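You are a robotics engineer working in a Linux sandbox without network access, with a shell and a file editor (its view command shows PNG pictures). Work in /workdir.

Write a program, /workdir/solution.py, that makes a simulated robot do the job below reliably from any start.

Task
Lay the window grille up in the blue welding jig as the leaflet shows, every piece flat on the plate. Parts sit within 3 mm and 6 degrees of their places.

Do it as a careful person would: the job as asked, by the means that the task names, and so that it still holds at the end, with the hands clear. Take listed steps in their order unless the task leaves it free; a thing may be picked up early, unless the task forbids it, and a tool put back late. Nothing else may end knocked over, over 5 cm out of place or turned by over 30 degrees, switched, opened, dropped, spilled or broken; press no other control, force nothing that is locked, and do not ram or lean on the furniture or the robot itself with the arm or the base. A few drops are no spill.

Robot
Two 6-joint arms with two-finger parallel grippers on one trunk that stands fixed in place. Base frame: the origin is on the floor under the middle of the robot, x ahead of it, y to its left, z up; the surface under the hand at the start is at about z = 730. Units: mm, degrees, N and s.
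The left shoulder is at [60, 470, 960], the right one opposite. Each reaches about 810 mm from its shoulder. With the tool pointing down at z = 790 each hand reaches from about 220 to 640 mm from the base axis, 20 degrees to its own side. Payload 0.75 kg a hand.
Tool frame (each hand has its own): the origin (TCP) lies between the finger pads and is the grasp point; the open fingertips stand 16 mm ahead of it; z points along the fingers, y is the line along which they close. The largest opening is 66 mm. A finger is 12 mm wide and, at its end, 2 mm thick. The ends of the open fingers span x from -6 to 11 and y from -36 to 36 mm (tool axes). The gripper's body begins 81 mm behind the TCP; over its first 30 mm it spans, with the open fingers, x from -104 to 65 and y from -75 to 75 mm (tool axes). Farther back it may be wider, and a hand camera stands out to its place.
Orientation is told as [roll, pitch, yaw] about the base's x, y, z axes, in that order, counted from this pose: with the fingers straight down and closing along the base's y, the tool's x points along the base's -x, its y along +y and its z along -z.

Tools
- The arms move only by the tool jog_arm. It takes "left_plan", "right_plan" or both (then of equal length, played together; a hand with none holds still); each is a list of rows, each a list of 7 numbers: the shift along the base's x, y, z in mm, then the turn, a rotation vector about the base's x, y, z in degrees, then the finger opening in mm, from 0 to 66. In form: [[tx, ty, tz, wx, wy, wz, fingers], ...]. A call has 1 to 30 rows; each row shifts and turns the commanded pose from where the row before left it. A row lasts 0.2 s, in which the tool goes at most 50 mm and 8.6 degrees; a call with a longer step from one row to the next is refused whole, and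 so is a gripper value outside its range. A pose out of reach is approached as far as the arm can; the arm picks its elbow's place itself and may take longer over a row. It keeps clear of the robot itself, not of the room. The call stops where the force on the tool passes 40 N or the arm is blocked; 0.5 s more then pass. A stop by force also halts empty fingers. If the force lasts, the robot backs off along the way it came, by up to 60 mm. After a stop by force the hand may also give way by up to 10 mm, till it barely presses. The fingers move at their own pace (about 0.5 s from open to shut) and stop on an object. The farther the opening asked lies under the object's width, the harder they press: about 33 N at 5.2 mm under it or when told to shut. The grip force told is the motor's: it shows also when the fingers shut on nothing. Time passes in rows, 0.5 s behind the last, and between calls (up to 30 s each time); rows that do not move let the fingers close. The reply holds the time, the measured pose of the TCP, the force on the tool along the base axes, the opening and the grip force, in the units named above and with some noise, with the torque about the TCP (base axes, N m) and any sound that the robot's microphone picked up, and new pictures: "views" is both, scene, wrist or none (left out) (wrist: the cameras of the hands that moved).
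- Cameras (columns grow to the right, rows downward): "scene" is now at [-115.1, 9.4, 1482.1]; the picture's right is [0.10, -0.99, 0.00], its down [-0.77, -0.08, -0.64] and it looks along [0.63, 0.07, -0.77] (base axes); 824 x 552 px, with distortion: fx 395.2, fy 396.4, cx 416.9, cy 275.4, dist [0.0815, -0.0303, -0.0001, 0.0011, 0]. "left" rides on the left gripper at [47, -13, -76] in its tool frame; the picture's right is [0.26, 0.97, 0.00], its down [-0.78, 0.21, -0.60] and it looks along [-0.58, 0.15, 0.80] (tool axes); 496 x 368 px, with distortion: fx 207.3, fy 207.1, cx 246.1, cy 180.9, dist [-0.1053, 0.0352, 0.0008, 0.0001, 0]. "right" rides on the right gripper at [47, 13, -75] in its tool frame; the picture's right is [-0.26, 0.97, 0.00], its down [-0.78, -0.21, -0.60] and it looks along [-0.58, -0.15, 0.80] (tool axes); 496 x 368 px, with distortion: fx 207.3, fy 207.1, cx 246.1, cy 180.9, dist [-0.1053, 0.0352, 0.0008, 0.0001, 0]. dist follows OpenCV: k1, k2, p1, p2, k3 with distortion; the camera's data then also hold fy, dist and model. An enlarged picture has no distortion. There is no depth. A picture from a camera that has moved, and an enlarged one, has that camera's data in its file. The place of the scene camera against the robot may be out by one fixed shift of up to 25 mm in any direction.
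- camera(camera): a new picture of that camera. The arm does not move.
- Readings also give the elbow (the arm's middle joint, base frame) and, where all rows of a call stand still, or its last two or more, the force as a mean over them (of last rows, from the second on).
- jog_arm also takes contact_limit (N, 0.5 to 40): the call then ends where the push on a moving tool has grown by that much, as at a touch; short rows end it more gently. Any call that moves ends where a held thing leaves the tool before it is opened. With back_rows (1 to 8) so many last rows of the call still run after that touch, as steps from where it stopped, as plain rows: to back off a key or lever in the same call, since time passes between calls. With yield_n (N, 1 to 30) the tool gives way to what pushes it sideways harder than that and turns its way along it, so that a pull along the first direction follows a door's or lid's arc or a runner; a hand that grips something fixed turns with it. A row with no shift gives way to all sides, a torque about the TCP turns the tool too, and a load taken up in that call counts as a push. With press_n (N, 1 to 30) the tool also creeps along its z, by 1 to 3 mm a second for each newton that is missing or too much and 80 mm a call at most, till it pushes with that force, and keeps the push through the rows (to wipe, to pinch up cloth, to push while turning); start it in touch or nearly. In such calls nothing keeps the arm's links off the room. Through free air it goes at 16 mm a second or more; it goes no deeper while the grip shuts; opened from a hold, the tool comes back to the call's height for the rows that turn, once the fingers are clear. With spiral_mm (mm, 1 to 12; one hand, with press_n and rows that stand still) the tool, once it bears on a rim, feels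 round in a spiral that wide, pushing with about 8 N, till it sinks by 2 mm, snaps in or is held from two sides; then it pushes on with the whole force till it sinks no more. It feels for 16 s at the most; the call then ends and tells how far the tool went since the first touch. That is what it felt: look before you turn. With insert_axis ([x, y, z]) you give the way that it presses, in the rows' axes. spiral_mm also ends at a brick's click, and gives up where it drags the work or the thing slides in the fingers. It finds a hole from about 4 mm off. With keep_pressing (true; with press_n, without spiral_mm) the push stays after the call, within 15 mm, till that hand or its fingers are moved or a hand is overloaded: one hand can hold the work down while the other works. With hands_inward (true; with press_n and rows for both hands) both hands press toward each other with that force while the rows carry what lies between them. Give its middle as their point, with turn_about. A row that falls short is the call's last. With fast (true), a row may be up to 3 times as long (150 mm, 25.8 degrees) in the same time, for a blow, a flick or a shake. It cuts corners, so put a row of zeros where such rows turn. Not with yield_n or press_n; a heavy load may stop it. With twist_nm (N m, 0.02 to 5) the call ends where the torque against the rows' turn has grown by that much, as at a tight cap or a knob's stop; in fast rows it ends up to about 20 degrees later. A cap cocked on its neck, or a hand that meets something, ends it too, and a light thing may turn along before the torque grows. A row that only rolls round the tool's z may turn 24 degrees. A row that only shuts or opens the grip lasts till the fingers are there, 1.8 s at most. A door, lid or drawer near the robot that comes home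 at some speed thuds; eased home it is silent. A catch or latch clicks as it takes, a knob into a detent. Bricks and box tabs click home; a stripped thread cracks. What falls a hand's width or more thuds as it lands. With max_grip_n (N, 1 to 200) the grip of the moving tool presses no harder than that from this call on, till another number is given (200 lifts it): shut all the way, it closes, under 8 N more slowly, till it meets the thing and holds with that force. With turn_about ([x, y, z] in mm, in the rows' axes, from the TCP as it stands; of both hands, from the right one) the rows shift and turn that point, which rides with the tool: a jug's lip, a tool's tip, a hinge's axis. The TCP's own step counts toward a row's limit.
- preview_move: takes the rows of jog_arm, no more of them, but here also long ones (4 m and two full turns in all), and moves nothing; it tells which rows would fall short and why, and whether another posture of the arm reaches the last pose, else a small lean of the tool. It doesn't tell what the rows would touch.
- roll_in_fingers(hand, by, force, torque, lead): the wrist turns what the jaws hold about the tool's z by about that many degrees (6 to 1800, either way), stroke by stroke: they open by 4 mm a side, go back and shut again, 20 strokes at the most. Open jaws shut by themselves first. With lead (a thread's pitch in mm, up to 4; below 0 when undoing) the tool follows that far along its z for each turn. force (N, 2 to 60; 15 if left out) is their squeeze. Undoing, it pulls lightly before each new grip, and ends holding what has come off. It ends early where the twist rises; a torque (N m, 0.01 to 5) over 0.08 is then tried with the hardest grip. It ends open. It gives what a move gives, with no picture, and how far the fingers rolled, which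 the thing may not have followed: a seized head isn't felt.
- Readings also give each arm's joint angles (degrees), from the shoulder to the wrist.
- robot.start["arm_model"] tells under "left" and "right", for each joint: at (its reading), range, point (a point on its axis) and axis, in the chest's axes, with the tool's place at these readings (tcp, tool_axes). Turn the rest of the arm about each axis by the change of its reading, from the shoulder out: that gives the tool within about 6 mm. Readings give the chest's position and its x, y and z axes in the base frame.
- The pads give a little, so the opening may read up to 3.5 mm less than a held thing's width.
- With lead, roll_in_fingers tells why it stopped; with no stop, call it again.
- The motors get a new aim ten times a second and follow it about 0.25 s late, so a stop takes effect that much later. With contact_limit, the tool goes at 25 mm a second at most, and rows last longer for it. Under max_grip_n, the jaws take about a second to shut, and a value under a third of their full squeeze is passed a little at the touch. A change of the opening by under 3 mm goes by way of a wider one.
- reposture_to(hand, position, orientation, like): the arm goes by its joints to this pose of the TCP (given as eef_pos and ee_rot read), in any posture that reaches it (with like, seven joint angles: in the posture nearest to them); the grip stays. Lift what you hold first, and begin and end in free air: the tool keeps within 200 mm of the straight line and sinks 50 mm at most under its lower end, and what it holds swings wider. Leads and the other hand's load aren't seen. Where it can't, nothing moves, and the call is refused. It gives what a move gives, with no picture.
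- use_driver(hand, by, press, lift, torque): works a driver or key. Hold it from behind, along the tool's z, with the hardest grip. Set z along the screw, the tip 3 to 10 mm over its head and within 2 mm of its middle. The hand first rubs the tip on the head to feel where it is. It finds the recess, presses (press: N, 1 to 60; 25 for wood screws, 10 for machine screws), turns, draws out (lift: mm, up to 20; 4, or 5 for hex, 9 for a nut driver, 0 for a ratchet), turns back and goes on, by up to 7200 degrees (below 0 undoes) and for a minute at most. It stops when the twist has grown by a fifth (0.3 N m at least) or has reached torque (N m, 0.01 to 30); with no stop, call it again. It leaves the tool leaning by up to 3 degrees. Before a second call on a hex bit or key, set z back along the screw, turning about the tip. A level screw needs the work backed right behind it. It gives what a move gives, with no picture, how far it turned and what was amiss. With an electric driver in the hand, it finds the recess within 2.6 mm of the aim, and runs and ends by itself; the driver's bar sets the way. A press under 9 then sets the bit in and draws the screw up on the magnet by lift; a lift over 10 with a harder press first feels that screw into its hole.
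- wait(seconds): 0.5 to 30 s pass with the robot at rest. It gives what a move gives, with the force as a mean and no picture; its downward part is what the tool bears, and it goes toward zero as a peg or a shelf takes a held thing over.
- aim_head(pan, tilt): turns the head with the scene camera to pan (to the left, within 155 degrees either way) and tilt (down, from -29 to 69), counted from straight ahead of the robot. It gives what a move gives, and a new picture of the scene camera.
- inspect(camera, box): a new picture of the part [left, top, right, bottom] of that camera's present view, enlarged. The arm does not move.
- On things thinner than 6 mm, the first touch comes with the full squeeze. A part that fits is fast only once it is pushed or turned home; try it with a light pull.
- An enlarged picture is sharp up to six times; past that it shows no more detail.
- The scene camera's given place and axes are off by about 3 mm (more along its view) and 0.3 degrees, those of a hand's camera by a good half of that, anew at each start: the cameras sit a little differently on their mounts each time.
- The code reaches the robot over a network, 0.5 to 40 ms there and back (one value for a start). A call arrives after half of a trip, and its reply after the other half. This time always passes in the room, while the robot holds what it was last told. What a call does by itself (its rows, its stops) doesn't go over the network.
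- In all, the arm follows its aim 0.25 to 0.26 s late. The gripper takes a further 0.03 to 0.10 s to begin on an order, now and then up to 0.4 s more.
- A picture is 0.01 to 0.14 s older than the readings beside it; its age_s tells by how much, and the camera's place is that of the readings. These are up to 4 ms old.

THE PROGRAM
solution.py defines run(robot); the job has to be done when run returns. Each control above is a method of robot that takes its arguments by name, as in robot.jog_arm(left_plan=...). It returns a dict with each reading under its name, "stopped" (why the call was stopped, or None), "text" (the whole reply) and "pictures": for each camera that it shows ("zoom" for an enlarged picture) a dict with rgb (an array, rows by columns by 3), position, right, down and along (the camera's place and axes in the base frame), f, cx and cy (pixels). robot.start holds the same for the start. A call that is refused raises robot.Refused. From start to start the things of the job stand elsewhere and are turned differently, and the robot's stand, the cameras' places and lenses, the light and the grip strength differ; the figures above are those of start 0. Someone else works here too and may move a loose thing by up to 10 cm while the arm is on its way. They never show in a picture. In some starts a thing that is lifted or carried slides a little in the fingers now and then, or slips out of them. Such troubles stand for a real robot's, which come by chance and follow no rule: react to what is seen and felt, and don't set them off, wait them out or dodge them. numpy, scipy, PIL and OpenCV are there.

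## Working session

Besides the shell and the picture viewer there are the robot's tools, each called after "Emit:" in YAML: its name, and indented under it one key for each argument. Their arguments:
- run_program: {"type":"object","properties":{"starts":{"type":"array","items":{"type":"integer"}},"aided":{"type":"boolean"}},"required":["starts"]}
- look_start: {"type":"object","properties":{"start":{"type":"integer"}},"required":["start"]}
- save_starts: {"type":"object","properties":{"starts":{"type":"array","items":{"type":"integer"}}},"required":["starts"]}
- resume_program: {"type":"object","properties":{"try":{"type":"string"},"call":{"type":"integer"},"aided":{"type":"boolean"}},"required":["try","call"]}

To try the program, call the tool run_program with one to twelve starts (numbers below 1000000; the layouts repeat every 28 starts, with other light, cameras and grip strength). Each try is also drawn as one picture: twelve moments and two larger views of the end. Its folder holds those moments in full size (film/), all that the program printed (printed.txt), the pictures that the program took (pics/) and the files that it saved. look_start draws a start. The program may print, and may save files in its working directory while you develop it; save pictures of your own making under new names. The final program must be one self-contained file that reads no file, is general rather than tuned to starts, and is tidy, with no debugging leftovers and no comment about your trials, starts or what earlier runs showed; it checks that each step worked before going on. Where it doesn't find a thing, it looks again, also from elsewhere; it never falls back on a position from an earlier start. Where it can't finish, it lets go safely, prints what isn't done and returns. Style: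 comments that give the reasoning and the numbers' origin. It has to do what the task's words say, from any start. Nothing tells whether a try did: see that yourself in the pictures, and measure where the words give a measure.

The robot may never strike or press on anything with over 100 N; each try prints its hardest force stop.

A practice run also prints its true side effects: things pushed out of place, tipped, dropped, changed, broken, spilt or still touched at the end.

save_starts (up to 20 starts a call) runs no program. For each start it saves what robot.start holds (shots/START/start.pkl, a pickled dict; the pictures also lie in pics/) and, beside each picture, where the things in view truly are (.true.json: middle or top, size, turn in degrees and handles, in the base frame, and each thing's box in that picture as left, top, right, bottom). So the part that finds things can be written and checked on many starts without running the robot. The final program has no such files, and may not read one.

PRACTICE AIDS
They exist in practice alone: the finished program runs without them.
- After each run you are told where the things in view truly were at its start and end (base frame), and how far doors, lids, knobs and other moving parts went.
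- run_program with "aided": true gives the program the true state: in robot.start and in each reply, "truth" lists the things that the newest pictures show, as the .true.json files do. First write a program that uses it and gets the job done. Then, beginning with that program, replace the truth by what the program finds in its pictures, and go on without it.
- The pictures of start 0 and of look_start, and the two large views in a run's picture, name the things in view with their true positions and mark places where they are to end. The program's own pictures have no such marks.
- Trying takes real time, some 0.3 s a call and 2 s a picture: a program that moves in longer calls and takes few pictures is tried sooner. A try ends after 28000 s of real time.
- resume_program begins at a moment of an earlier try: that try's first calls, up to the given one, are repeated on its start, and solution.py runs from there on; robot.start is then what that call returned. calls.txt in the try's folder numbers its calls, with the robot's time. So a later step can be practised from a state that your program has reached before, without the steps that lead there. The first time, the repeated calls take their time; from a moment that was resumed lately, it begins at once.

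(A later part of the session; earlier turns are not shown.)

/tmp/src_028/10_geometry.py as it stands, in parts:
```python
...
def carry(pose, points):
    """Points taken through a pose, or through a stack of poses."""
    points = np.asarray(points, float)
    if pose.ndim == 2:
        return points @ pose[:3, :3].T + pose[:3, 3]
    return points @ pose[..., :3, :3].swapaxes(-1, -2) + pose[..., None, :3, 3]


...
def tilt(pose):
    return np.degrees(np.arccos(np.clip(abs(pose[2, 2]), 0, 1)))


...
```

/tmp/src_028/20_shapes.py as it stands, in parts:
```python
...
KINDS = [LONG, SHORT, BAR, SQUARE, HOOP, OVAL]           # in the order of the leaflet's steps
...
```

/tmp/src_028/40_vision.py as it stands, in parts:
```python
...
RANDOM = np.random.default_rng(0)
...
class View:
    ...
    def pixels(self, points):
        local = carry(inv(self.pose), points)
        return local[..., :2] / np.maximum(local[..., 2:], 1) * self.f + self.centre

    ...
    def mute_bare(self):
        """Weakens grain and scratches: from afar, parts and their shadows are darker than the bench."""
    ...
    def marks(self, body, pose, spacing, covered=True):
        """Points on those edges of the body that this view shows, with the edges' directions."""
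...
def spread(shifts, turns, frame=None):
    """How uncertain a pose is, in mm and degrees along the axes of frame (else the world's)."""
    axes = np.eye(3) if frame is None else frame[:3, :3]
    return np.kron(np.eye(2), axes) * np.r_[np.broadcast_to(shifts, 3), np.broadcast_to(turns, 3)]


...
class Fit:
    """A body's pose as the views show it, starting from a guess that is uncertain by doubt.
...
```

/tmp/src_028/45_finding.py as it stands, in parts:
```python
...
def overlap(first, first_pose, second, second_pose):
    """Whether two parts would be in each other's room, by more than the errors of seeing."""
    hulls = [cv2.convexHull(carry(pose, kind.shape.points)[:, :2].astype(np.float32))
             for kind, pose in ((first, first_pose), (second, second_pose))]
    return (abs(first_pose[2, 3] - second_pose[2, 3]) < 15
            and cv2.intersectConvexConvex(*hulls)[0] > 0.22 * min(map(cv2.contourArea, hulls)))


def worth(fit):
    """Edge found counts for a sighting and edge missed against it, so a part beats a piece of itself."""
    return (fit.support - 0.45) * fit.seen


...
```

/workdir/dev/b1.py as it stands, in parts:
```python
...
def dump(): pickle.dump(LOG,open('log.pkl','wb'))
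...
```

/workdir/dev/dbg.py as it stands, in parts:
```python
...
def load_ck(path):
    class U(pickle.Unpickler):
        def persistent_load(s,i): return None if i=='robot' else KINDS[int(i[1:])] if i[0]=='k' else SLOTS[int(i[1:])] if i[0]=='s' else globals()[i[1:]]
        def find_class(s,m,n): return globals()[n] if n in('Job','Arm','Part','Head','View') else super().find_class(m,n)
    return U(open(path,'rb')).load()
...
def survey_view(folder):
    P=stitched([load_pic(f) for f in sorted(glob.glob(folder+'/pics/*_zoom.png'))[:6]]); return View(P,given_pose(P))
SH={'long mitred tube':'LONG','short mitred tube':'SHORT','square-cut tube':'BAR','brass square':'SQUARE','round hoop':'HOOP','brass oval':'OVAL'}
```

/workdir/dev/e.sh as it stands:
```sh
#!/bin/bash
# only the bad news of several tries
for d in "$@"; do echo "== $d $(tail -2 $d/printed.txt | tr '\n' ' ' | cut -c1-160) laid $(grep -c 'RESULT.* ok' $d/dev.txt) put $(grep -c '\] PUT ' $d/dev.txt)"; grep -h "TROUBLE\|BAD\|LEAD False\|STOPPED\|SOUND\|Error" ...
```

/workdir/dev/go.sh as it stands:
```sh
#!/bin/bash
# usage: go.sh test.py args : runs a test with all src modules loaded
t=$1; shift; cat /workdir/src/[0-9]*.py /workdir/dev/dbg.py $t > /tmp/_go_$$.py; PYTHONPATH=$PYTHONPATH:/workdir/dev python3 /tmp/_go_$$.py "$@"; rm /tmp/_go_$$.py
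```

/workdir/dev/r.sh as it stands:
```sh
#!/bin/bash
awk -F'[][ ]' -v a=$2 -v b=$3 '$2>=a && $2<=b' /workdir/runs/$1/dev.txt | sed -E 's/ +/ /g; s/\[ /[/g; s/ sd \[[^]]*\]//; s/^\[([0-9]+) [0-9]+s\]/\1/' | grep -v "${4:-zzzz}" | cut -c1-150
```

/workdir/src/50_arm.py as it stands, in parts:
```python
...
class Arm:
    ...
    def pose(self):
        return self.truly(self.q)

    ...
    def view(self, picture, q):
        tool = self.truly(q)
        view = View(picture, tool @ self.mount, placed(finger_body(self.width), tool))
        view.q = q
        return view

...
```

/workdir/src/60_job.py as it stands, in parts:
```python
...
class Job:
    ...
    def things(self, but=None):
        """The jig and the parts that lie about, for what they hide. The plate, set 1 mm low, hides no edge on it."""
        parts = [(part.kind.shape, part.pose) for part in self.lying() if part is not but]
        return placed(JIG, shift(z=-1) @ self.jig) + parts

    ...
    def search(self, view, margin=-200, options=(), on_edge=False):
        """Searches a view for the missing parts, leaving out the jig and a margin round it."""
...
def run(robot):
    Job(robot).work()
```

View /tmp/a.jpg

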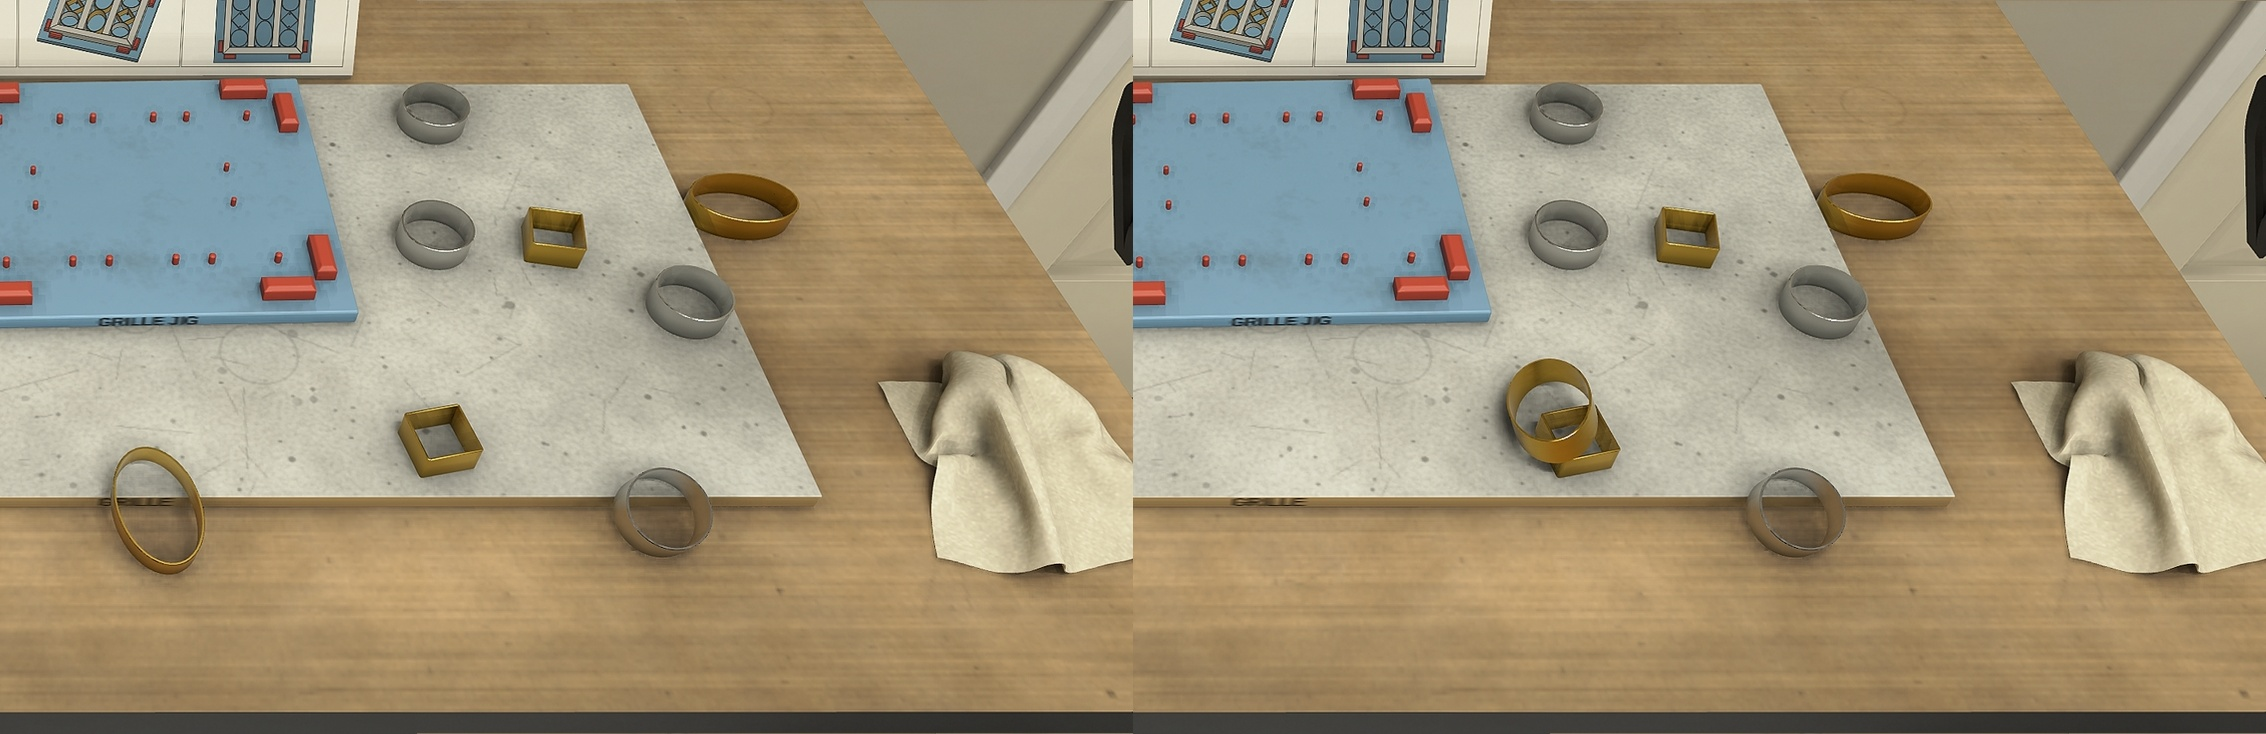

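```bash
cd /workdir && sed -n '1,/^class Fit/p' src/40_vision.py; sed -n '1,/^def worth/p' src/45_finding.py
```

```text
# ----------------------------------------------------------------------------------------------
# Seeing. Light and colour differ from day to day and the steel mirrors what is round it, so things
# are known by their edges: a model's edges are laid over the picture and moved till they match.
# ----------------------------------------------------------------------------------------------

RANDOM = np.random.default_rng(0)
BINS = 8                     # edge directions that the coarse search tells apart
FAINT = 0.020                # step in log brightness per pixel that counts as half an edge


class View:
    """An undistorted picture, its camera's pose, and what stands in the way in it."""

    def __init__(self, picture, pose, cover=()):
        self.rgb, self.f = picture["rgb"], picture["f"]
        self.centre = np.array([picture["cx"], picture["cy"]])
        self.size = np.array(self.rgb.shape[1::-1])
        self.pose, self.cover = pose, list(cover)
        # Steps in brightness and in two colour differences; the logarithm makes them
        # independent of how strong and how tinted the light is.
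        log = cv2.GaussianBlur(np.log(self.rgb.astype(np.float32) + 14), (0, 0), 0.7)
        mixed = cv2.transform(log, np.array([[0.33, 0.34, 0.33], [0.9, -0.9, 0], [0.4, 0.4, -0.8]]))
        gx, gy = (cv2.Scharr(mixed, -1, *order, scale=1 / 32) for order in ((1, 0), (0, 1)))
        self.tensor = np.dstack([(gx * gx).sum(-1), (gx * gy).sum(-1), (gy * gy).sum(-1)])
        self.thin, self.maps = None, {}

    def pixels(self, points):
        local = carry(inv(self.pose), points)
        return local[..., :2] / np.maximum(local[..., 2:], 1) * self.f + self.centre

    def at_height(self, pixels, z):
        """Where the rays of these pixels meet the height z."""
        rays = np.c_[(pixels - self.centre) / self.f, np.ones(len(pixels))] @ self.pose[:3, :3].T
        return self.pose[:3, 3] + rays * ((z - self.pose[2, 3]) / np.minimum(rays[:, 2], -0.05))[:, None]

    def mute(self, body, pose):
        """Weakens the edges of a known thing till they speak neither for nor against another."""
        mask = np.zeros(self.tensor.shape[:2], np.uint8)
        for pixel in self.pixels(carry(pose, self.marks(body, pose, 1.0)[0])):
            cv2.circle(mask, tuple(np.rint(pixel).astype(int)), 4, 1, -1)
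        excess = (self.tensor[..., 0] + self.tensor[..., 2]) / (0.9 * FAINT) ** 2
        self.tensor /= np.maximum(excess * mask, 1)[..., None]
        self.thin, self.maps = None, {}

    def mute_bare(self):
        """Weakens grain and scratches: from afar, parts and their shadows are darker than the bench."""
        log = np.log(cv2.medianBlur(self.rgb, 3).astype(np.float32) + 14)
        smooth = cv2.morphologyEx(cv2.GaussianBlur(log, (0, 0), 1.5), cv2.MORPH_OPEN, np.ones((5, 5)))
        dark = (cv2.morphologyEx(smooth, cv2.MORPH_CLOSE, np.ones((75, 75))) - log).max(-1)
        dark = cv2.dilate(cv2.erode(dark, np.ones((2, 2))), np.ones((11, 11)))
        self.tensor *= np.clip(dark / 0.14 - 0.8, 0.25, 1)[..., None] ** 2
        self.thin, self.maps = None, {}

    def ridges(self):
        """Edges thinned to one pixel: their strength from 0 to 1, and the angle of their normals."""
        if self.thin is None:
            xx, xy, yy = cv2.split(cv2.GaussianBlur(self.tensor, (0, 0), 0.6))
            step = np.sqrt(np.hypot(xx - yy, 2 * xy))
            xx, xy, yy = cv2.split(cv2.GaussianBlur(self.tensor, (0, 0), 1.3))
            angle = np.arctan2(2 * xy, xx - yy) / 2
            grid = np.indices(step.shape, np.float32)
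            beside = [cv2.remap(step, grid[1] + k * np.cos(angle), grid[0] + k * np.sin(angle), cv2.INTER_LINEAR)
                      for k in (-1, 1)]
            self.thin = (step >= np.maximum(*beside)) * step ** 2 / (step ** 2 + FAINT ** 2), angle
        return self.thin

    def nearness(self, blur):
        """For each direction, a map of how near a strong edge is; it fades by e over blur pixels."""
        if blur not in self.maps:
            strength, angle = self.ridges()
            layers, cross = [], cv2.getStructuringElement(cv2.MORPH_CROSS, (3, 3))
            for k in range(BINS):
                layer = (255 * strength * np.clip(3.6 * np.cos(2 * angle - 2 * np.pi * k / BINS) - 2.2, 0, 1))
                layer = layer.astype(np.uint8)
                for i in range(int(2.5 * blur)):
                    wider = cv2.dilate(layer, cross if i % 2 else None)
                    layer = np.maximum(layer, cv2.convertScaleAbs(wider, alpha=np.exp(-1 / blur)))
                layer[[0, -1]] = layer[:, [0, -1]] = 0            # marks beyond the picture end up here
                layers.append(layer)
            self.maps[blur] = np.array(layers)
        return self.maps[blur]

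    def marks(self, body, pose, spacing, covered=True):
        """Points on those edges of the body that this view shows, with the edges' directions."""
        eye = carry(inv(pose), self.pose[:3, 3])
        starts, runs, weights = [], [], []
        for shape, place in body:
            a, b, first, second = np.moveaxis(shape.edges @ place[:3, :3].T, 1, 0)
            sight = unit(eye - place[:3, 3] - a)
            first, second = (first * sight).sum(1) > 0, (second * sight).sum(1) > 0
            weight = np.where(first & second, shape.sharp, first | second)
            starts.append(a[weight > 0] + place[:3, 3])
            runs.append((b - a)[weight > 0])
            weights.append(weight[weight > 0])
        starts, runs, weights = map(np.concatenate, (starts, runs, weights))
        # Marks are spread evenly along the edges as the eye sees them, so an edge seen end on has few.
        lengths = weights * norm(np.cross(runs, unit(eye - starts - runs / 2)), axis=1)
        ends = np.cumsum(lengths)
        along = np.arange(spacing / 2, ends[-1], spacing)
        edge = np.searchsorted(ends, along)
        points = starts[edge] + runs[edge] * ((ends[edge] - along) / lengths[edge])[:, None]
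        pixels = self.pixels(carry(pose, points))
        seen = np.flatnonzero(((pixels > 4) & (pixels < self.size - 5)).all(1))
        for things, margin in ((placed(self.cover * covered, inv(pose)), 0.7), (body, -0.12)):
            for shape, place in things:
                back = inv(place)
                seen = seen[~shape.hides(carry(back, points[seen]), carry(back, eye), margin)]
        return points[seen], unit(runs[edge[seen]])

    def match(self, points, tangents, poses, blur):
        """For each of a stack of poses, how near its marks come to like edges, from 0 to 1."""
        local = (inv(self.pose) @ poses).astype(np.float32)
        turned = local[:, :3, :3].swapaxes(1, 2)
        x, y, z = np.moveaxis(points.astype(np.float32) @ turned + local[:, None, :3, 3], -1, 0)
        dx, dy, dz = np.moveaxis(tangents.astype(np.float32) @ turned, -1, 0)
        direction = np.rint(np.arctan2(dx * z - x * dz, y * dz - dy * z) * (BINS / np.pi)).astype(int) % BINS
        scale = self.f / np.maximum(z, 1)
        column = np.clip(x * scale + self.centre[0] + 0.5, 0, self.size[0] - 1).astype(int)
        row = np.clip(y * scale + self.centre[1] + 0.5, 0, self.size[1] - 1).astype(int)
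        return self.nearness(blur)[direction, row, column] @ (shares(tangents) / 255)

    def offsets(self, points, tangents, pose, reach):
        """How far, in mm across each mark, the likeliest edge lies, and how strong it is.

        Also gives how the marks move across themselves with the pose, and a pixel's size there.
        """
        world, tangents = carry(pose, points), tangents @ pose[:3, :3].T
        sight = world - self.pose[:3, 3]
        across = unit(np.cross(sight, tangents))
        pixels = self.pixels(world)
        run = unit(self.pixels(world + 0.1 * tangents) - pixels)
        normal = np.c_[-run[:, 1], run[:, 0]]
        pixel = 0.1 / ((self.pixels(world + 0.1 * across) - pixels) * normal).sum(1)
        width = np.maximum(reach / abs(pixel), 1.0)[:, None]
        steps = np.arange(-np.ceil(4 * width.max()) - 1, np.ceil(4 * width.max()) + 2) / 2
        profile = 0
        for side in (-1.5, 0, 1.5):
            grid = (pixels + side * run)[:, None] + normal[:, None] * steps[:, None]
            profile = profile + cv2.remap(self.tensor, grid.astype(np.float32), None, cv2.INTER_LINEAR) / 3
        xx, xy, yy = np.moveaxis(profile, -1, 0)
        nx, ny = normal[:, :1], normal[:, 1:]
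        step = np.sqrt(np.maximum((xx - yy) * (nx * nx - ny * ny) + 4 * xy * nx * ny, 0))
        step = ndimage.gaussian_filter1d(step, 1.0, axis=1)
        before, here, after = step[:, :-2], step[:, 1:-1], step[:, 2:]
        strength = (here >= before) * (here > after) * here ** 2 / (here ** 2 + FAINT ** 2)
        best = np.argmax(strength * np.exp(-0.5 * (steps[1:-1] / width) ** 2), axis=1)
        before, here, after, strength = (v[np.arange(len(best)), best] for v in (before, here, after, strength))
        found = steps[1:-1][best] + np.clip((after - before) / (2 * here - before - after + 1e-9), -1, 1) / 4
        lever = np.radians(np.cross(world - pose[:3, 3], across))
        return found * pixel, strength, np.c_[across, lever], abs(pixel)


def shares(tangents):
    """Weights that give rare directions more say: a tube's short ends tell it from a mere line."""
    weights = ((tangents @ tangents.T) ** 16).sum(1) ** -0.5
    return weights / weights.sum()


def spread(shifts, turns, frame=None):
    """How uncertain a pose is, in mm and degrees along the axes of frame (else the world's)."""
    axes = np.eye(3) if frame is None else frame[:3, :3]
    return np.kron(np.eye(2), axes) * np.r_[np.broadcast_to(shifts, 3), np.broadcast_to(turns, 3)]


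def scattered(pose, changes):
    """nudged() for many rows of six numbers at once."""
    poses = np.tile(pose, (len(changes), 1, 1))
    poses[:, :3, :3] = Rotation.from_rotvec(changes[:, 3:], degrees=True).as_matrix() @ pose[:3, :3]
    poses[:, :3, 3] += changes[:, :3]
    return poses


class Fit:


# ----------------------------------------------------------------------------------------------
# Finding the jig, the board and the parts with no guess to start from.
# ----------------------------------------------------------------------------------------------

TABLE_Z = 730.0
LYING = spread((3, 3, 0.3), (0.2, 0.2, 2))            # doubt of a part that lies flat on a known level
LEANING = spread((3, 3, 1), 3)


def within_reach(points):
    """On the bench the arms reach 780 mm; what lies beyond, like the leaflet's drawings, is no part of the job."""
    return np.min([norm(points[:, :2] - shoulder[:2], axis=1) for shoulder in SHOULDERS.values()], 0) < 780


def levelled(pose, z):
    return shift(pose[0, 3], pose[1, 3], z) @ turn(z=heading(pose))


def flat_poses(x, y, z, yaw):
    poses = np.tile(np.eye(4), (len(x), 1, 1))
    poses[:, :3, :3] = about(2, yaw)
    poses[:, 0, 3], poses[:, 1, 3], poses[:, 2, 3] = x, y, z
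    return poses


def rough_jig(view, z):
    """The jig from its blue plate. Its apparent size tells its height if z is only roughly known."""
    log = cv2.GaussianBlur(np.log(view.rgb.astype(np.float32) + 14), (0, 0), 2)
    blue = log[..., 2] - log[..., 0]
    # Halfway between the bluest hundredth of the picture and its greyer parts, whatever the cast.
    mask = blue > np.percentile(blue, [75, 99]).mean()
    count, labels, stats, _ = cv2.connectedComponentsWithStats(mask.astype(np.uint8))
    if count < 2:
        return None
    pixels = np.argwhere(labels == 1 + np.argmax(stats[1:, cv2.CC_STAT_AREA]))[:, ::-1]
    outline = cv2.convexHull(pixels.astype(np.float32))[:, 0]
    for _ in range(3):
        (x, y), (a, b), angle = cv2.minAreaRect(view.at_height(outline, z)[:, :2].astype(np.float32))
        # The plate's near face shows below its top and adds some 9 mm.
        z = view.pose[2, 3] - (view.pose[2, 3] - z) * (290 + 250 + 9) / (a + b)
    return shift(x + 4, y, z) @ turn(z=angle + 90 * (b > a))


def guesses(view, body, rest, lying, count, region=None):
    """Poses at which a body might lie, with their scores.

    Each guess puts a random point of the body's top outline on a random edge pixel, turned to
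    run along that edge. lying is how the body is turned over, and rest(poses) lays a stack of
    level poses down on whatever is under them.
    """
    strength, angle = view.ridges()
    rows, columns = np.nonzero(strength > 0.55)
    pixels, angle = np.c_[columns, rows].astype(float), angle[rows, columns]
    if region is not None:
        inside = region(pixels)
        pixels, angle = pixels[inside], angle[inside]
    if len(pixels) == 0:
        return np.zeros((0, 4, 4)), np.zeros(0)
    pick = RANDOM.integers(len(pixels), size=count)
    pixels, run = pixels[pick], np.c_[-np.sin(angle[pick]), np.cos(angle[pick])]
    edges = body[0][0].edges[:, :2] @ lying[:3, :3].T
    edges = edges[edges[..., 2].min(1) > edges[..., 2].max() - 1]
    lengths = norm(edges[:, 1] - edges[:, 0], axis=1)
    edges = edges[RANDOM.choice(len(edges), count, p=lengths / lengths.sum())]
    along = edges[:, 1] - edges[:, 0]
    anchor = edges[:, 0] + along * RANDOM.random((count, 1))
    yaw = 180 * RANDOM.integers(2, size=count) - np.degrees(np.arctan2(along[:, 1], along[:, 0]))
    height, middle = rest(shift(*view.at_height(pixels[:1], TABLE_Z)[0])[None])[0, 2, 3], None
    for _ in range(3):
        spot = view.at_height(pixels, height)
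        if middle is None:
            way = view.at_height(pixels + run, height) - spot
            yaw = yaw + np.degrees(np.arctan2(way[:, 1], way[:, 0]))
            middle = spot - (about(2, yaw) @ anchor[..., None])[..., 0]
        else:
            middle = middle + spot - reached
        poses = rest(flat_poses(middle[:, 0], middle[:, 1], 0, yaw))
        reached = carry(poses, anchor[:, None])[:, 0]
        height = reached[:, 2]
    poses = poses @ lying
    # What shows of the body depends on the side it is seen from, so guesses are scored in groups.
    eye = carry(inv(poses), view.pose[None, :3, 3])[:, 0]
    group = np.rint(unit(eye) * 2.5) @ [1, 7, 49]
    scores = np.zeros(count)
    spacing = max(shape.radius for shape, _ in body) / 8 + 2.5
    for key in np.unique(group):
        members = np.flatnonzero(group == key)
        typical = members[np.argmin(norm(view.pixels(poses[members, :3, 3]) - view.size / 2, axis=1))]
        points, tangents = view.marks(body, poses[typical], spacing, covered=False)
        if len(points) > 8:
            scores[members] = view.match(points, tangents, poses[members], 5)
    return poses, scores


def distinct(poses, scores, count, apart):
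    """The best poses of a stack that lie apart by so much along and across themselves."""
    poses, chosen = poses[np.argsort(-scores)], []
    while len(poses) and len(chosen) < count:
        chosen.append(poses[0])
        offset = poses[:, :3, 3] - poses[0, :3, 3]
        along = offset @ poses[0, :3, 0]
        poses = poses[(abs(along) > apart[0]) | (norm(offset, axis=1) ** 2 - along ** 2 > apart[1] ** 2)]
    return chosen


def resting(ground, points):
    """Lays level poses of a part down on the ground, flat or leaning on whatever is under them."""
    half = points.max(0)
    rim = points[ConvexHull(points[:, :2]).vertices, :2]
    rim = np.r_[rim, rim[:1]]
    along = np.r_[0, np.cumsum(norm(np.diff(rim, axis=0), axis=1))]
    foot = np.column_stack([np.interp(np.linspace(0, along[-1], 44)[1:], along, v) for v in rim.T]) / half[:2]

    def rest(poses):
        heights = ground.under(carry(poses, np.c_[foot * (half[:2] - 1), np.zeros(len(foot))]), 1)
        lows, rises = heights.max(1), np.zeros((len(poses), 2))
        # The underside is tipped, in ever smaller steps, about its highest support, and the tilt that
        # has the middle lowest is kept. Where flat and tipped are within 1 mm, either may be the case.
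        uneven = np.flatnonzero(np.ptp(heights, axis=1) > 2)
        heights, rise = heights[uneven], np.zeros((len(uneven), 2))
        least = lows[uneven] + half[2] + RANDOM.uniform(-1, 1, len(uneven))
        # It may also have caught on a corner before it got that far, so the greatest tilt varies, up to 33 degrees.
        needed, steepest = heights, np.minimum(RANDOM.uniform(0.15, 0.85, (len(uneven), 1)), 0.55)
        for step in 7 * 0.85 ** np.arange(16):
            rise = rise + step * foot[needed.argmax(1)]
            rise *= np.minimum(steepest / norm(rise / half[:2] + 1e-9, axis=1, keepdims=True), 1)
            needed = heights - rise @ foot.T
            middle = needed.max(1) + half[2] * np.sqrt(1 - ((rise / half[:2]) ** 2).sum(1))
            better = middle < least
            least[better], lows[uneven[better]], rises[uneven[better]] = middle[better], needed.max(1)[better], rise[better]
        angles = np.arcsin(rises / half[:2])
        tilted = poses.copy()
        tilted[:, :3, :3] = poses[:, :3, :3] @ Rotation.from_rotvec(np.c_[angles[:, 1], -angles[:, 0], 0 * lows]).as_matrix()
        tilted[:, 2, 3] = lows
        return tilted @ shift(z=half[2])
    return rest


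def overlap(first, first_pose, second, second_pose):
    """Whether two parts would be in each other's room, by more than the errors of seeing."""
    hulls = [cv2.convexHull(carry(pose, kind.shape.points)[:, :2].astype(np.float32))
             for kind, pose in ((first, first_pose), (second, second_pose))]
    return (abs(first_pose[2, 3] - second_pose[2, 3]) < 15
            and cv2.intersectConvexConvex(*hulls)[0] > 0.22 * min(map(cv2.contourArea, hulls)))


def worth(fit):
```

```bash
cd /workdir && cat > dev/t13.py <<'EOF'
from multiprocessing import Pool
import re
def yellow(view,kind,pose):
    solids=np.array(kind.shape.solids) if not kind.is_tube else None
    p,_=view.marks(kind.body,pose,2.0)
    if len(p)==0: return 0,0
    p=p*[1,1,0.45]
    px=np.clip(np.rint(view.pixels(carry(pose,p))).astype(int),0,view.size-1)
    log=np.log(view.rgb[px[:,1],px[:,0]].astype(float)+14)
    y=log[:,:2].mean(1)-log[:,2]
    return np.median(y),np.median(log.mean(1))
def one(run):
    t0=time.time()
    ck=min(glob.glob(run+'/ck*.pkl'),key=lambda f:int(re.search(r'ck(\d+)',f)[1])); j=load_ck(ck); out=[]
    v=survey_view(run); v.pose=j.head.pose; v.mute_bare()
    log=np.log(v.rgb.astype(float)+14); px=np.rint(v.pixels(carry(j.board,RANDOM.uniform(-1,1,(500,3))*(420,190,0)))).astype(int); px=np.clip(px,0,v.size-1)
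    L=log[px[:,1],px[:,0]]; y0=np.median(L[:,:2].mean(1)-L[:,2]); b0=np.median(L.mean(1))
    def feat(kind,f,real):
        y,b=yellow(v,kind,f.pose)
        share=f.seen/(len(v.marks(kind.body,f.pose,f.spacing,covered=False)[0])*f.spacing)
        out.append((run[5:],SH[kind.name],real,*f.pose[:3,3],tilt(f.pose),f.support,f.seen,worth(f),share,y-y0,b-b0))
    for p in j.parts:
        v.cover=j.things(but=p); feat(p.kind,Fit(p.kind.body,p.pose,spread((1.5,1.5,0.3),(0.1,0.1,1.5)),[v]),1)
    v.cover=[]
    j.missing=lambda:{k:1 for k in KINDS}
    def adopt(options,wanted,least=0.5):
        v.cover=j.things(); taken=[(p.kind,p.pose) for p in j.parts]
        for kind in KINDS:
            o=[f for k,f in options if k is kind and f.support>0.5 and f.seen>250 and not any(overlap(k,f.pose,*t) for t in taken)]
            for f in sorted(o,key=lambda f:-worth(f))[:2]: feat(kind,f,0)
    j.adopt=adopt
    j.search(v,on_edge=True)
    print(run,'%.0f s'%(time.time()-t0),flush=True)
    return out
if __name__=='__main__':
    runs=sorted(glob.glob('runs/02[6-8]_start*')+glob.glob('runs/031_start*'))
    R=sum(Pool(2).map(one,runs,1),[]); pickle.dump(R,open('/tmp/t13.pkl','wb'))
    for r in R:
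        if not r[2]: print('%-13s %-6s'%r[:2],'%4.0f %5.0f %4.0f t%2.0f s%.2f seen%4.0f w%4.0f share%.2f y%.2f b%.2f'%r[3:])
    for k in SH.values():
        A=np.array([r[7:] for r in R if r[2] and r[1]==k]); print(k,len(A),'\n',np.percentile(A,[0,5,50,100],axis=0))
EOF
time dev/go.sh dev/t13.py 2>&1 | grep -v " s$"
```

```text
Still running in the background as job /tmp/bash_jobs.1000/21640dbb19dc (pid 30170).
```

```bash
cd /workdir; cat /tmp/bash_jobs.1000/21640dbb19dc/rc 2>/dev/null; cat /tmp/bash_jobs.1000/21640dbb19dc/stdout | head -120; cat /tmp/bash_jobs.1000/21640dbb19dc/stderr | tail -5; ps aux | grep _go_ | head
```

```text
0
026_start72   BAR     762   143  766 t30 s0.51 seen 538 w  30 share0.92 y0.02 b0.17
027_start87   BAR     779   189  765 t15 s0.52 seen 552 w  36 share1.00 y0.03 b0.14
031_start108  BAR     786  -191  775 t75 s0.54 seen 605 w  52 share1.00 y-0.03 b-0.01
031_start108  SQUARE  789  -256  781 t73 s0.54 seen 311 w  28 share1.00 y-0.17 b-0.31
031_start108  SQUARE  773  -204  793 t84 s0.54 seen 316 w  27 share1.00 y-0.18 b-0.30
031_start108  OVAL    793  -219  789 t86 s0.51 seen 283 w  17 share0.99 y-0.17 b-0.36
LONG 40 
 [[  0.73 655.00 199.08   0.99  -0.00  -0.62]
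 [  0.76 693.25 223.52   1.00  -0.00  -0.58]
 [  0.81 840.00 298.01   1.00   0.01  -0.54]
 [  0.92 882.50 348.79   1.00   0.24  -0.43]]
SHORT 40 
 [[  0.68 530.00 168.56   0.97  -0.01  -0.60]
 [  0.76 542.25 185.89   1.00  -0.00  -0.58]
 [  0.80 745.00 246.43   1.00   0.01  -0.48]
 [  0.92 772.50 299.03   1.00   0.24  -0.39]]
BAR 40 
 [[  0.70 530.00 137.28   1.00  -0.00  -0.62]
 [  0.77 534.88 187.65   1.00   0.00  -0.59]
 [  0.87 587.50 238.97   1.00   0.01  -0.52]
 [  0.93 605.00 274.50   1.00   0.22  -0.45]]
SQUARE 40 
 [[  0.53 389.54  32.88   1.00   0.37  -0.92]
 [  0.56 394.10  44.46   1.00   0.55  -0.80]
 [  0.63 410.75  71.13   1.00   0.78  -0.66]
 [  0.79 439.81 143.32   1.00   1.09  -0.51]]
HOOP 80 
 [[  0.62 320.28  67.26   0.99  -0.01  -0.62]
 [  0.64 361.32  77.37   1.00  -0.00  -0.57]
 [  0.69 414.21  97.02   1.00   0.01  -0.35]
 [  0.86 477.35 180.10   1.01   0.33  -0.18]]
OVAL 40 
 [[  0.61 472.48  79.08   0.99   0.49  -0.89]
 [  0.64 487.41  95.23   1.00   0.58  -0.88]
 [  0.69 541.57 128.48   1.00   0.78  -0.60]
 [  0.86 595.06 243.23   1.01   1.15  -0.44]]

real	14m3.983s
user	26m56.872s
sys	0m2.592s
agent    30341  0.0  0.0   4320  2636 ?        S    08:12   0:00 grep _go_
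```

```bash
cd /workdir && dev/e.sh runs/031_start10[79] runs/031_start11[01] | cut -c1-150; for r in runs/031_start10[79] runs/031_start11[01]; do echo $r; grep -h "NUDGE\|hover\|RESULT nudged\|RESULT closer" $r/dev.txt | sed -E 's/ +/ /g; s/\[ /[/g; s/tilt ([0-9]+) .*/tilt \1/' | cut -c1-110; done
cat > dev/t14.py <<'EOF'
import re
ys=[]
for run in sorted(glob.glob('runs/02[5-8]_start*')+glob.glob('runs/031_start*')):
    ck=min(glob.glob(run+'/ck*.pkl'),key=lambda f:int(re.search(r'ck(\d+)',f)[1])); j=load_ck(ck)
    v=survey_view(run); v.pose=j.head.pose
    log=np.log(v.rgb.astype(float)+14); px=np.rint(v.pixels(carry(j.board,RANDOM.uniform(-1,1,(500,3))*(420,190,0)))).astype(int); px=np.clip(px,0,v.size-1)
    L=log[px[:,1],px[:,0]]; ys.append(np.median(L[:,:2].mean(1)-L[:,2]))
print(np.sort(ys))
EOF
dev/go.sh dev/t14.py
```

```text
== runs/031_start107 The grille is laid up. calls 792 time 1286 real 1733  laid 14 put 7
538 TROUBLE the round hoop is not under the hand;
== runs/031_start109 The grille is laid up. calls 674 time 1088 real 1548  laid 14 put 4

== runs/031_start110 The grille is laid up. calls 661 time 1032 real 1502  laid 16 put 3

== runs/031_start111 The grille is laid up. calls 783 time 1307 real 1740  laid 17 put 6
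312 TROUBLE the short mitred tube does not show in the hand;
runs/031_start107
runs/031_start109
runs/031_start110
[420 674s] PICK NUDGE SQUARE [-73.2 0.0] [-0.0 -2.3 -0.0]
[422 679s] hover right tilt 15
[434 691s] RESULT nudged SQUARE ok [0.6 0.5 0.1] [0.0 0.6 0.0]
[518 813s] PICK NUDGE HOOP [-73.2 -53.0] [-0.0 -1.6 -0.0]
[522 831s] hover left tilt 15
[534 843s] RESULT nudged HOOP ok [0.7 0.0 0.1] [0.0 0.7 0.0]
runs/031_start111
[462 812s] PICK NUDGE SQUARE [-73.2 0.0] [-0.0 -2.5 -0.0]
[463 816s] hover right tilt 0
[475 828s] RESULT nudged SQUARE ok [0.3 0.9 0.2] [-0.0 -0.3 -0.0]
[532 912s] PICK NUDGE HOOP [73.2 53.0] [0.0 1.6 0.0]
[534 917s] hover left tilt 0
[546 929s] RESULT nudged HOOP ok [1.2 0.0 0.1] [-0.0 -1.2 -0.0]
[625 1049s] PICK NUDGE HOOP [73.2 -53.0] [-0.0 -2.7 -0.0]
[629 1065s] hover left tilt 0
[641 1078s] RESULT nudged HOOP ok [0.7 0.0 0.1] [0.0 0.2 0.0]
[-0.03 -0.02  0.02  0.03  0.04  0.04  0.04  0.05  0.06  0.07  0.07  0.07  0.07  0.08  0.08  0.09  0.09  0.10  0.10  0.12  0.12  0.13  0.14  0.15  0.15]
```

```bash
cd /workdir && dev/r.sh 031_start111 285 335 "travel\|jig: hand\|slide" | cut -c1-150 | head -30; echo; dev/r.sh 031_start107 530 562 "travel\|jig: hand\|slide" | cut -c1-150 | head -12; grep -h "LEAD" runs/031_start*/dev.txt | awk '{print $NF}' | sort | uniq -c
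```

```text
286 fit grasp s [67] seen 372 d [0.0 -0.0 -0.1 0.4 1.0 0.2] #34
286 tip in part [0.7 0.0 -2.0] roll -1.0 lean 5.2
286 PUTTING left roll -1
289 fit grasp s [79] seen 335 d [0.7 -0.4 -1.8 0.4 0.9 -0.1] #35
289 tip in part [1.1 0.7 -0.2] roll -0.1 lean 4.8
292 fingers 33.2 -> 33.2 grip 0.1
293 PUT SHORT(271,39,746 y90 t0)
302 survey jig [427.1 9.5 759.9 0.1 0.1 90.3] 14 BAR(523,307,758 y90 t0) BAR(739,370,758 y-91 t1) OVAL(671,-370,758 y-71 t1) HOOP(398,-381,758 y44 t1)
302 slots [23 15 20 5 6 11 4 17 12 7 3]
302 checkpoint
302 PICK right SHORT(270,38,746 y89 t0) roll 0 lean 5 w20 open 35 tip [0.0 0.0 -3.0] q [68.7 71.7 38.9 -2.2 75.2 -19.2]
305 fit before grasp s [70] seen 488 d [1.3 -0.3 -2.3 -1.8 -1.5 0.2] #36
310 fingers 0 -> 19.3 grip 29.1
312 TROUBLE the short mitred tube does not show in the hand
312 fit last s [46] seen 348 d [0.4 0.1 -2.0 5.3 -0.9 0.6] #37
312 PUTTING right roll 0
315 fit grasp s [73] seen 348 d [-0.1 0.6 1.2 -3.6 -1.7 0.0] #38
315 tip in part [-1.6 -0.1 -7.6] roll 1.3 lean 8.8
318 fingers 33.3 -> 33.7 grip 0.1
319 PUT SHORT(439,-255,758 y-45 t0)
328 survey jig [427.1 9.5 759.9 0.1 0.1 90.3] 14 BAR(523,307,758 y90 t0) BAR(739,370,759 y-91 t1) OVAL(671,-370,758 y-71 t1) HOOP(398,-381,758 y44 t1)
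328 slots [28 15 20 5 5 11 5 17 9 8 3]
328 checkpoint
328 PICK right SHORT(439,-253,758 y-44 t0) roll 0 lean 10 w20 open 35 tip [0.0 0.0 -3.0] q [25.1 48.3 84.6 11.3 52.6 61.4]
331 fit before grasp s [62] seen 510 d [-0.1 0.3 -0.7 -0.9 0.1 -0.1] #39

530 fingers 59.3 -> 59.4 grip 0.0
533 fit laid s [78 50] seen 459 d [-0.2 -0.3 0.0 0.1 0.0 0.1] #85
533 fit laid s [81 51] seen 480 d [-0.2 -0.2 -4.9 1.7 0.3 0.4] #86
533 RESULT HOOP ok [0.4 0.0 0.1] [-0.4 0.2 0.0]
533 checkpoint
533 PICK right HOOP(586,-414,761 y-124 t0) roll 0 lean 5 w52 open 66 tip [0.0 0.0 0.0] q [4.7 56.0 67.2 5.0 51.4 141.9]
538 TROUBLE the round hoop is not under the hand
538 fit last s [5] seen 462 d [-0.4 3.6 0.1 0.6 -0.1 0.1] #87
549 survey jig [427.7 4.8 763.1 0.1 0.1 89.7] 14 HOOP(331,-305,750 y-162 t1) OVAL(726,-370,761 y-74 t0) HOOP(708,-276,761 y158 t0) OVAL(498,-230,761 y
549 slots [18 20 19 14 14]
549 checkpoint
549 PICK right HOOP(331,-305,750 y-162 t1) roll 0 lean 10 w52 open 66 tip [0.0 0.0 0.0] q [28.9 37.1 109.5 7.1 41.0 22.1]
     56 True
```

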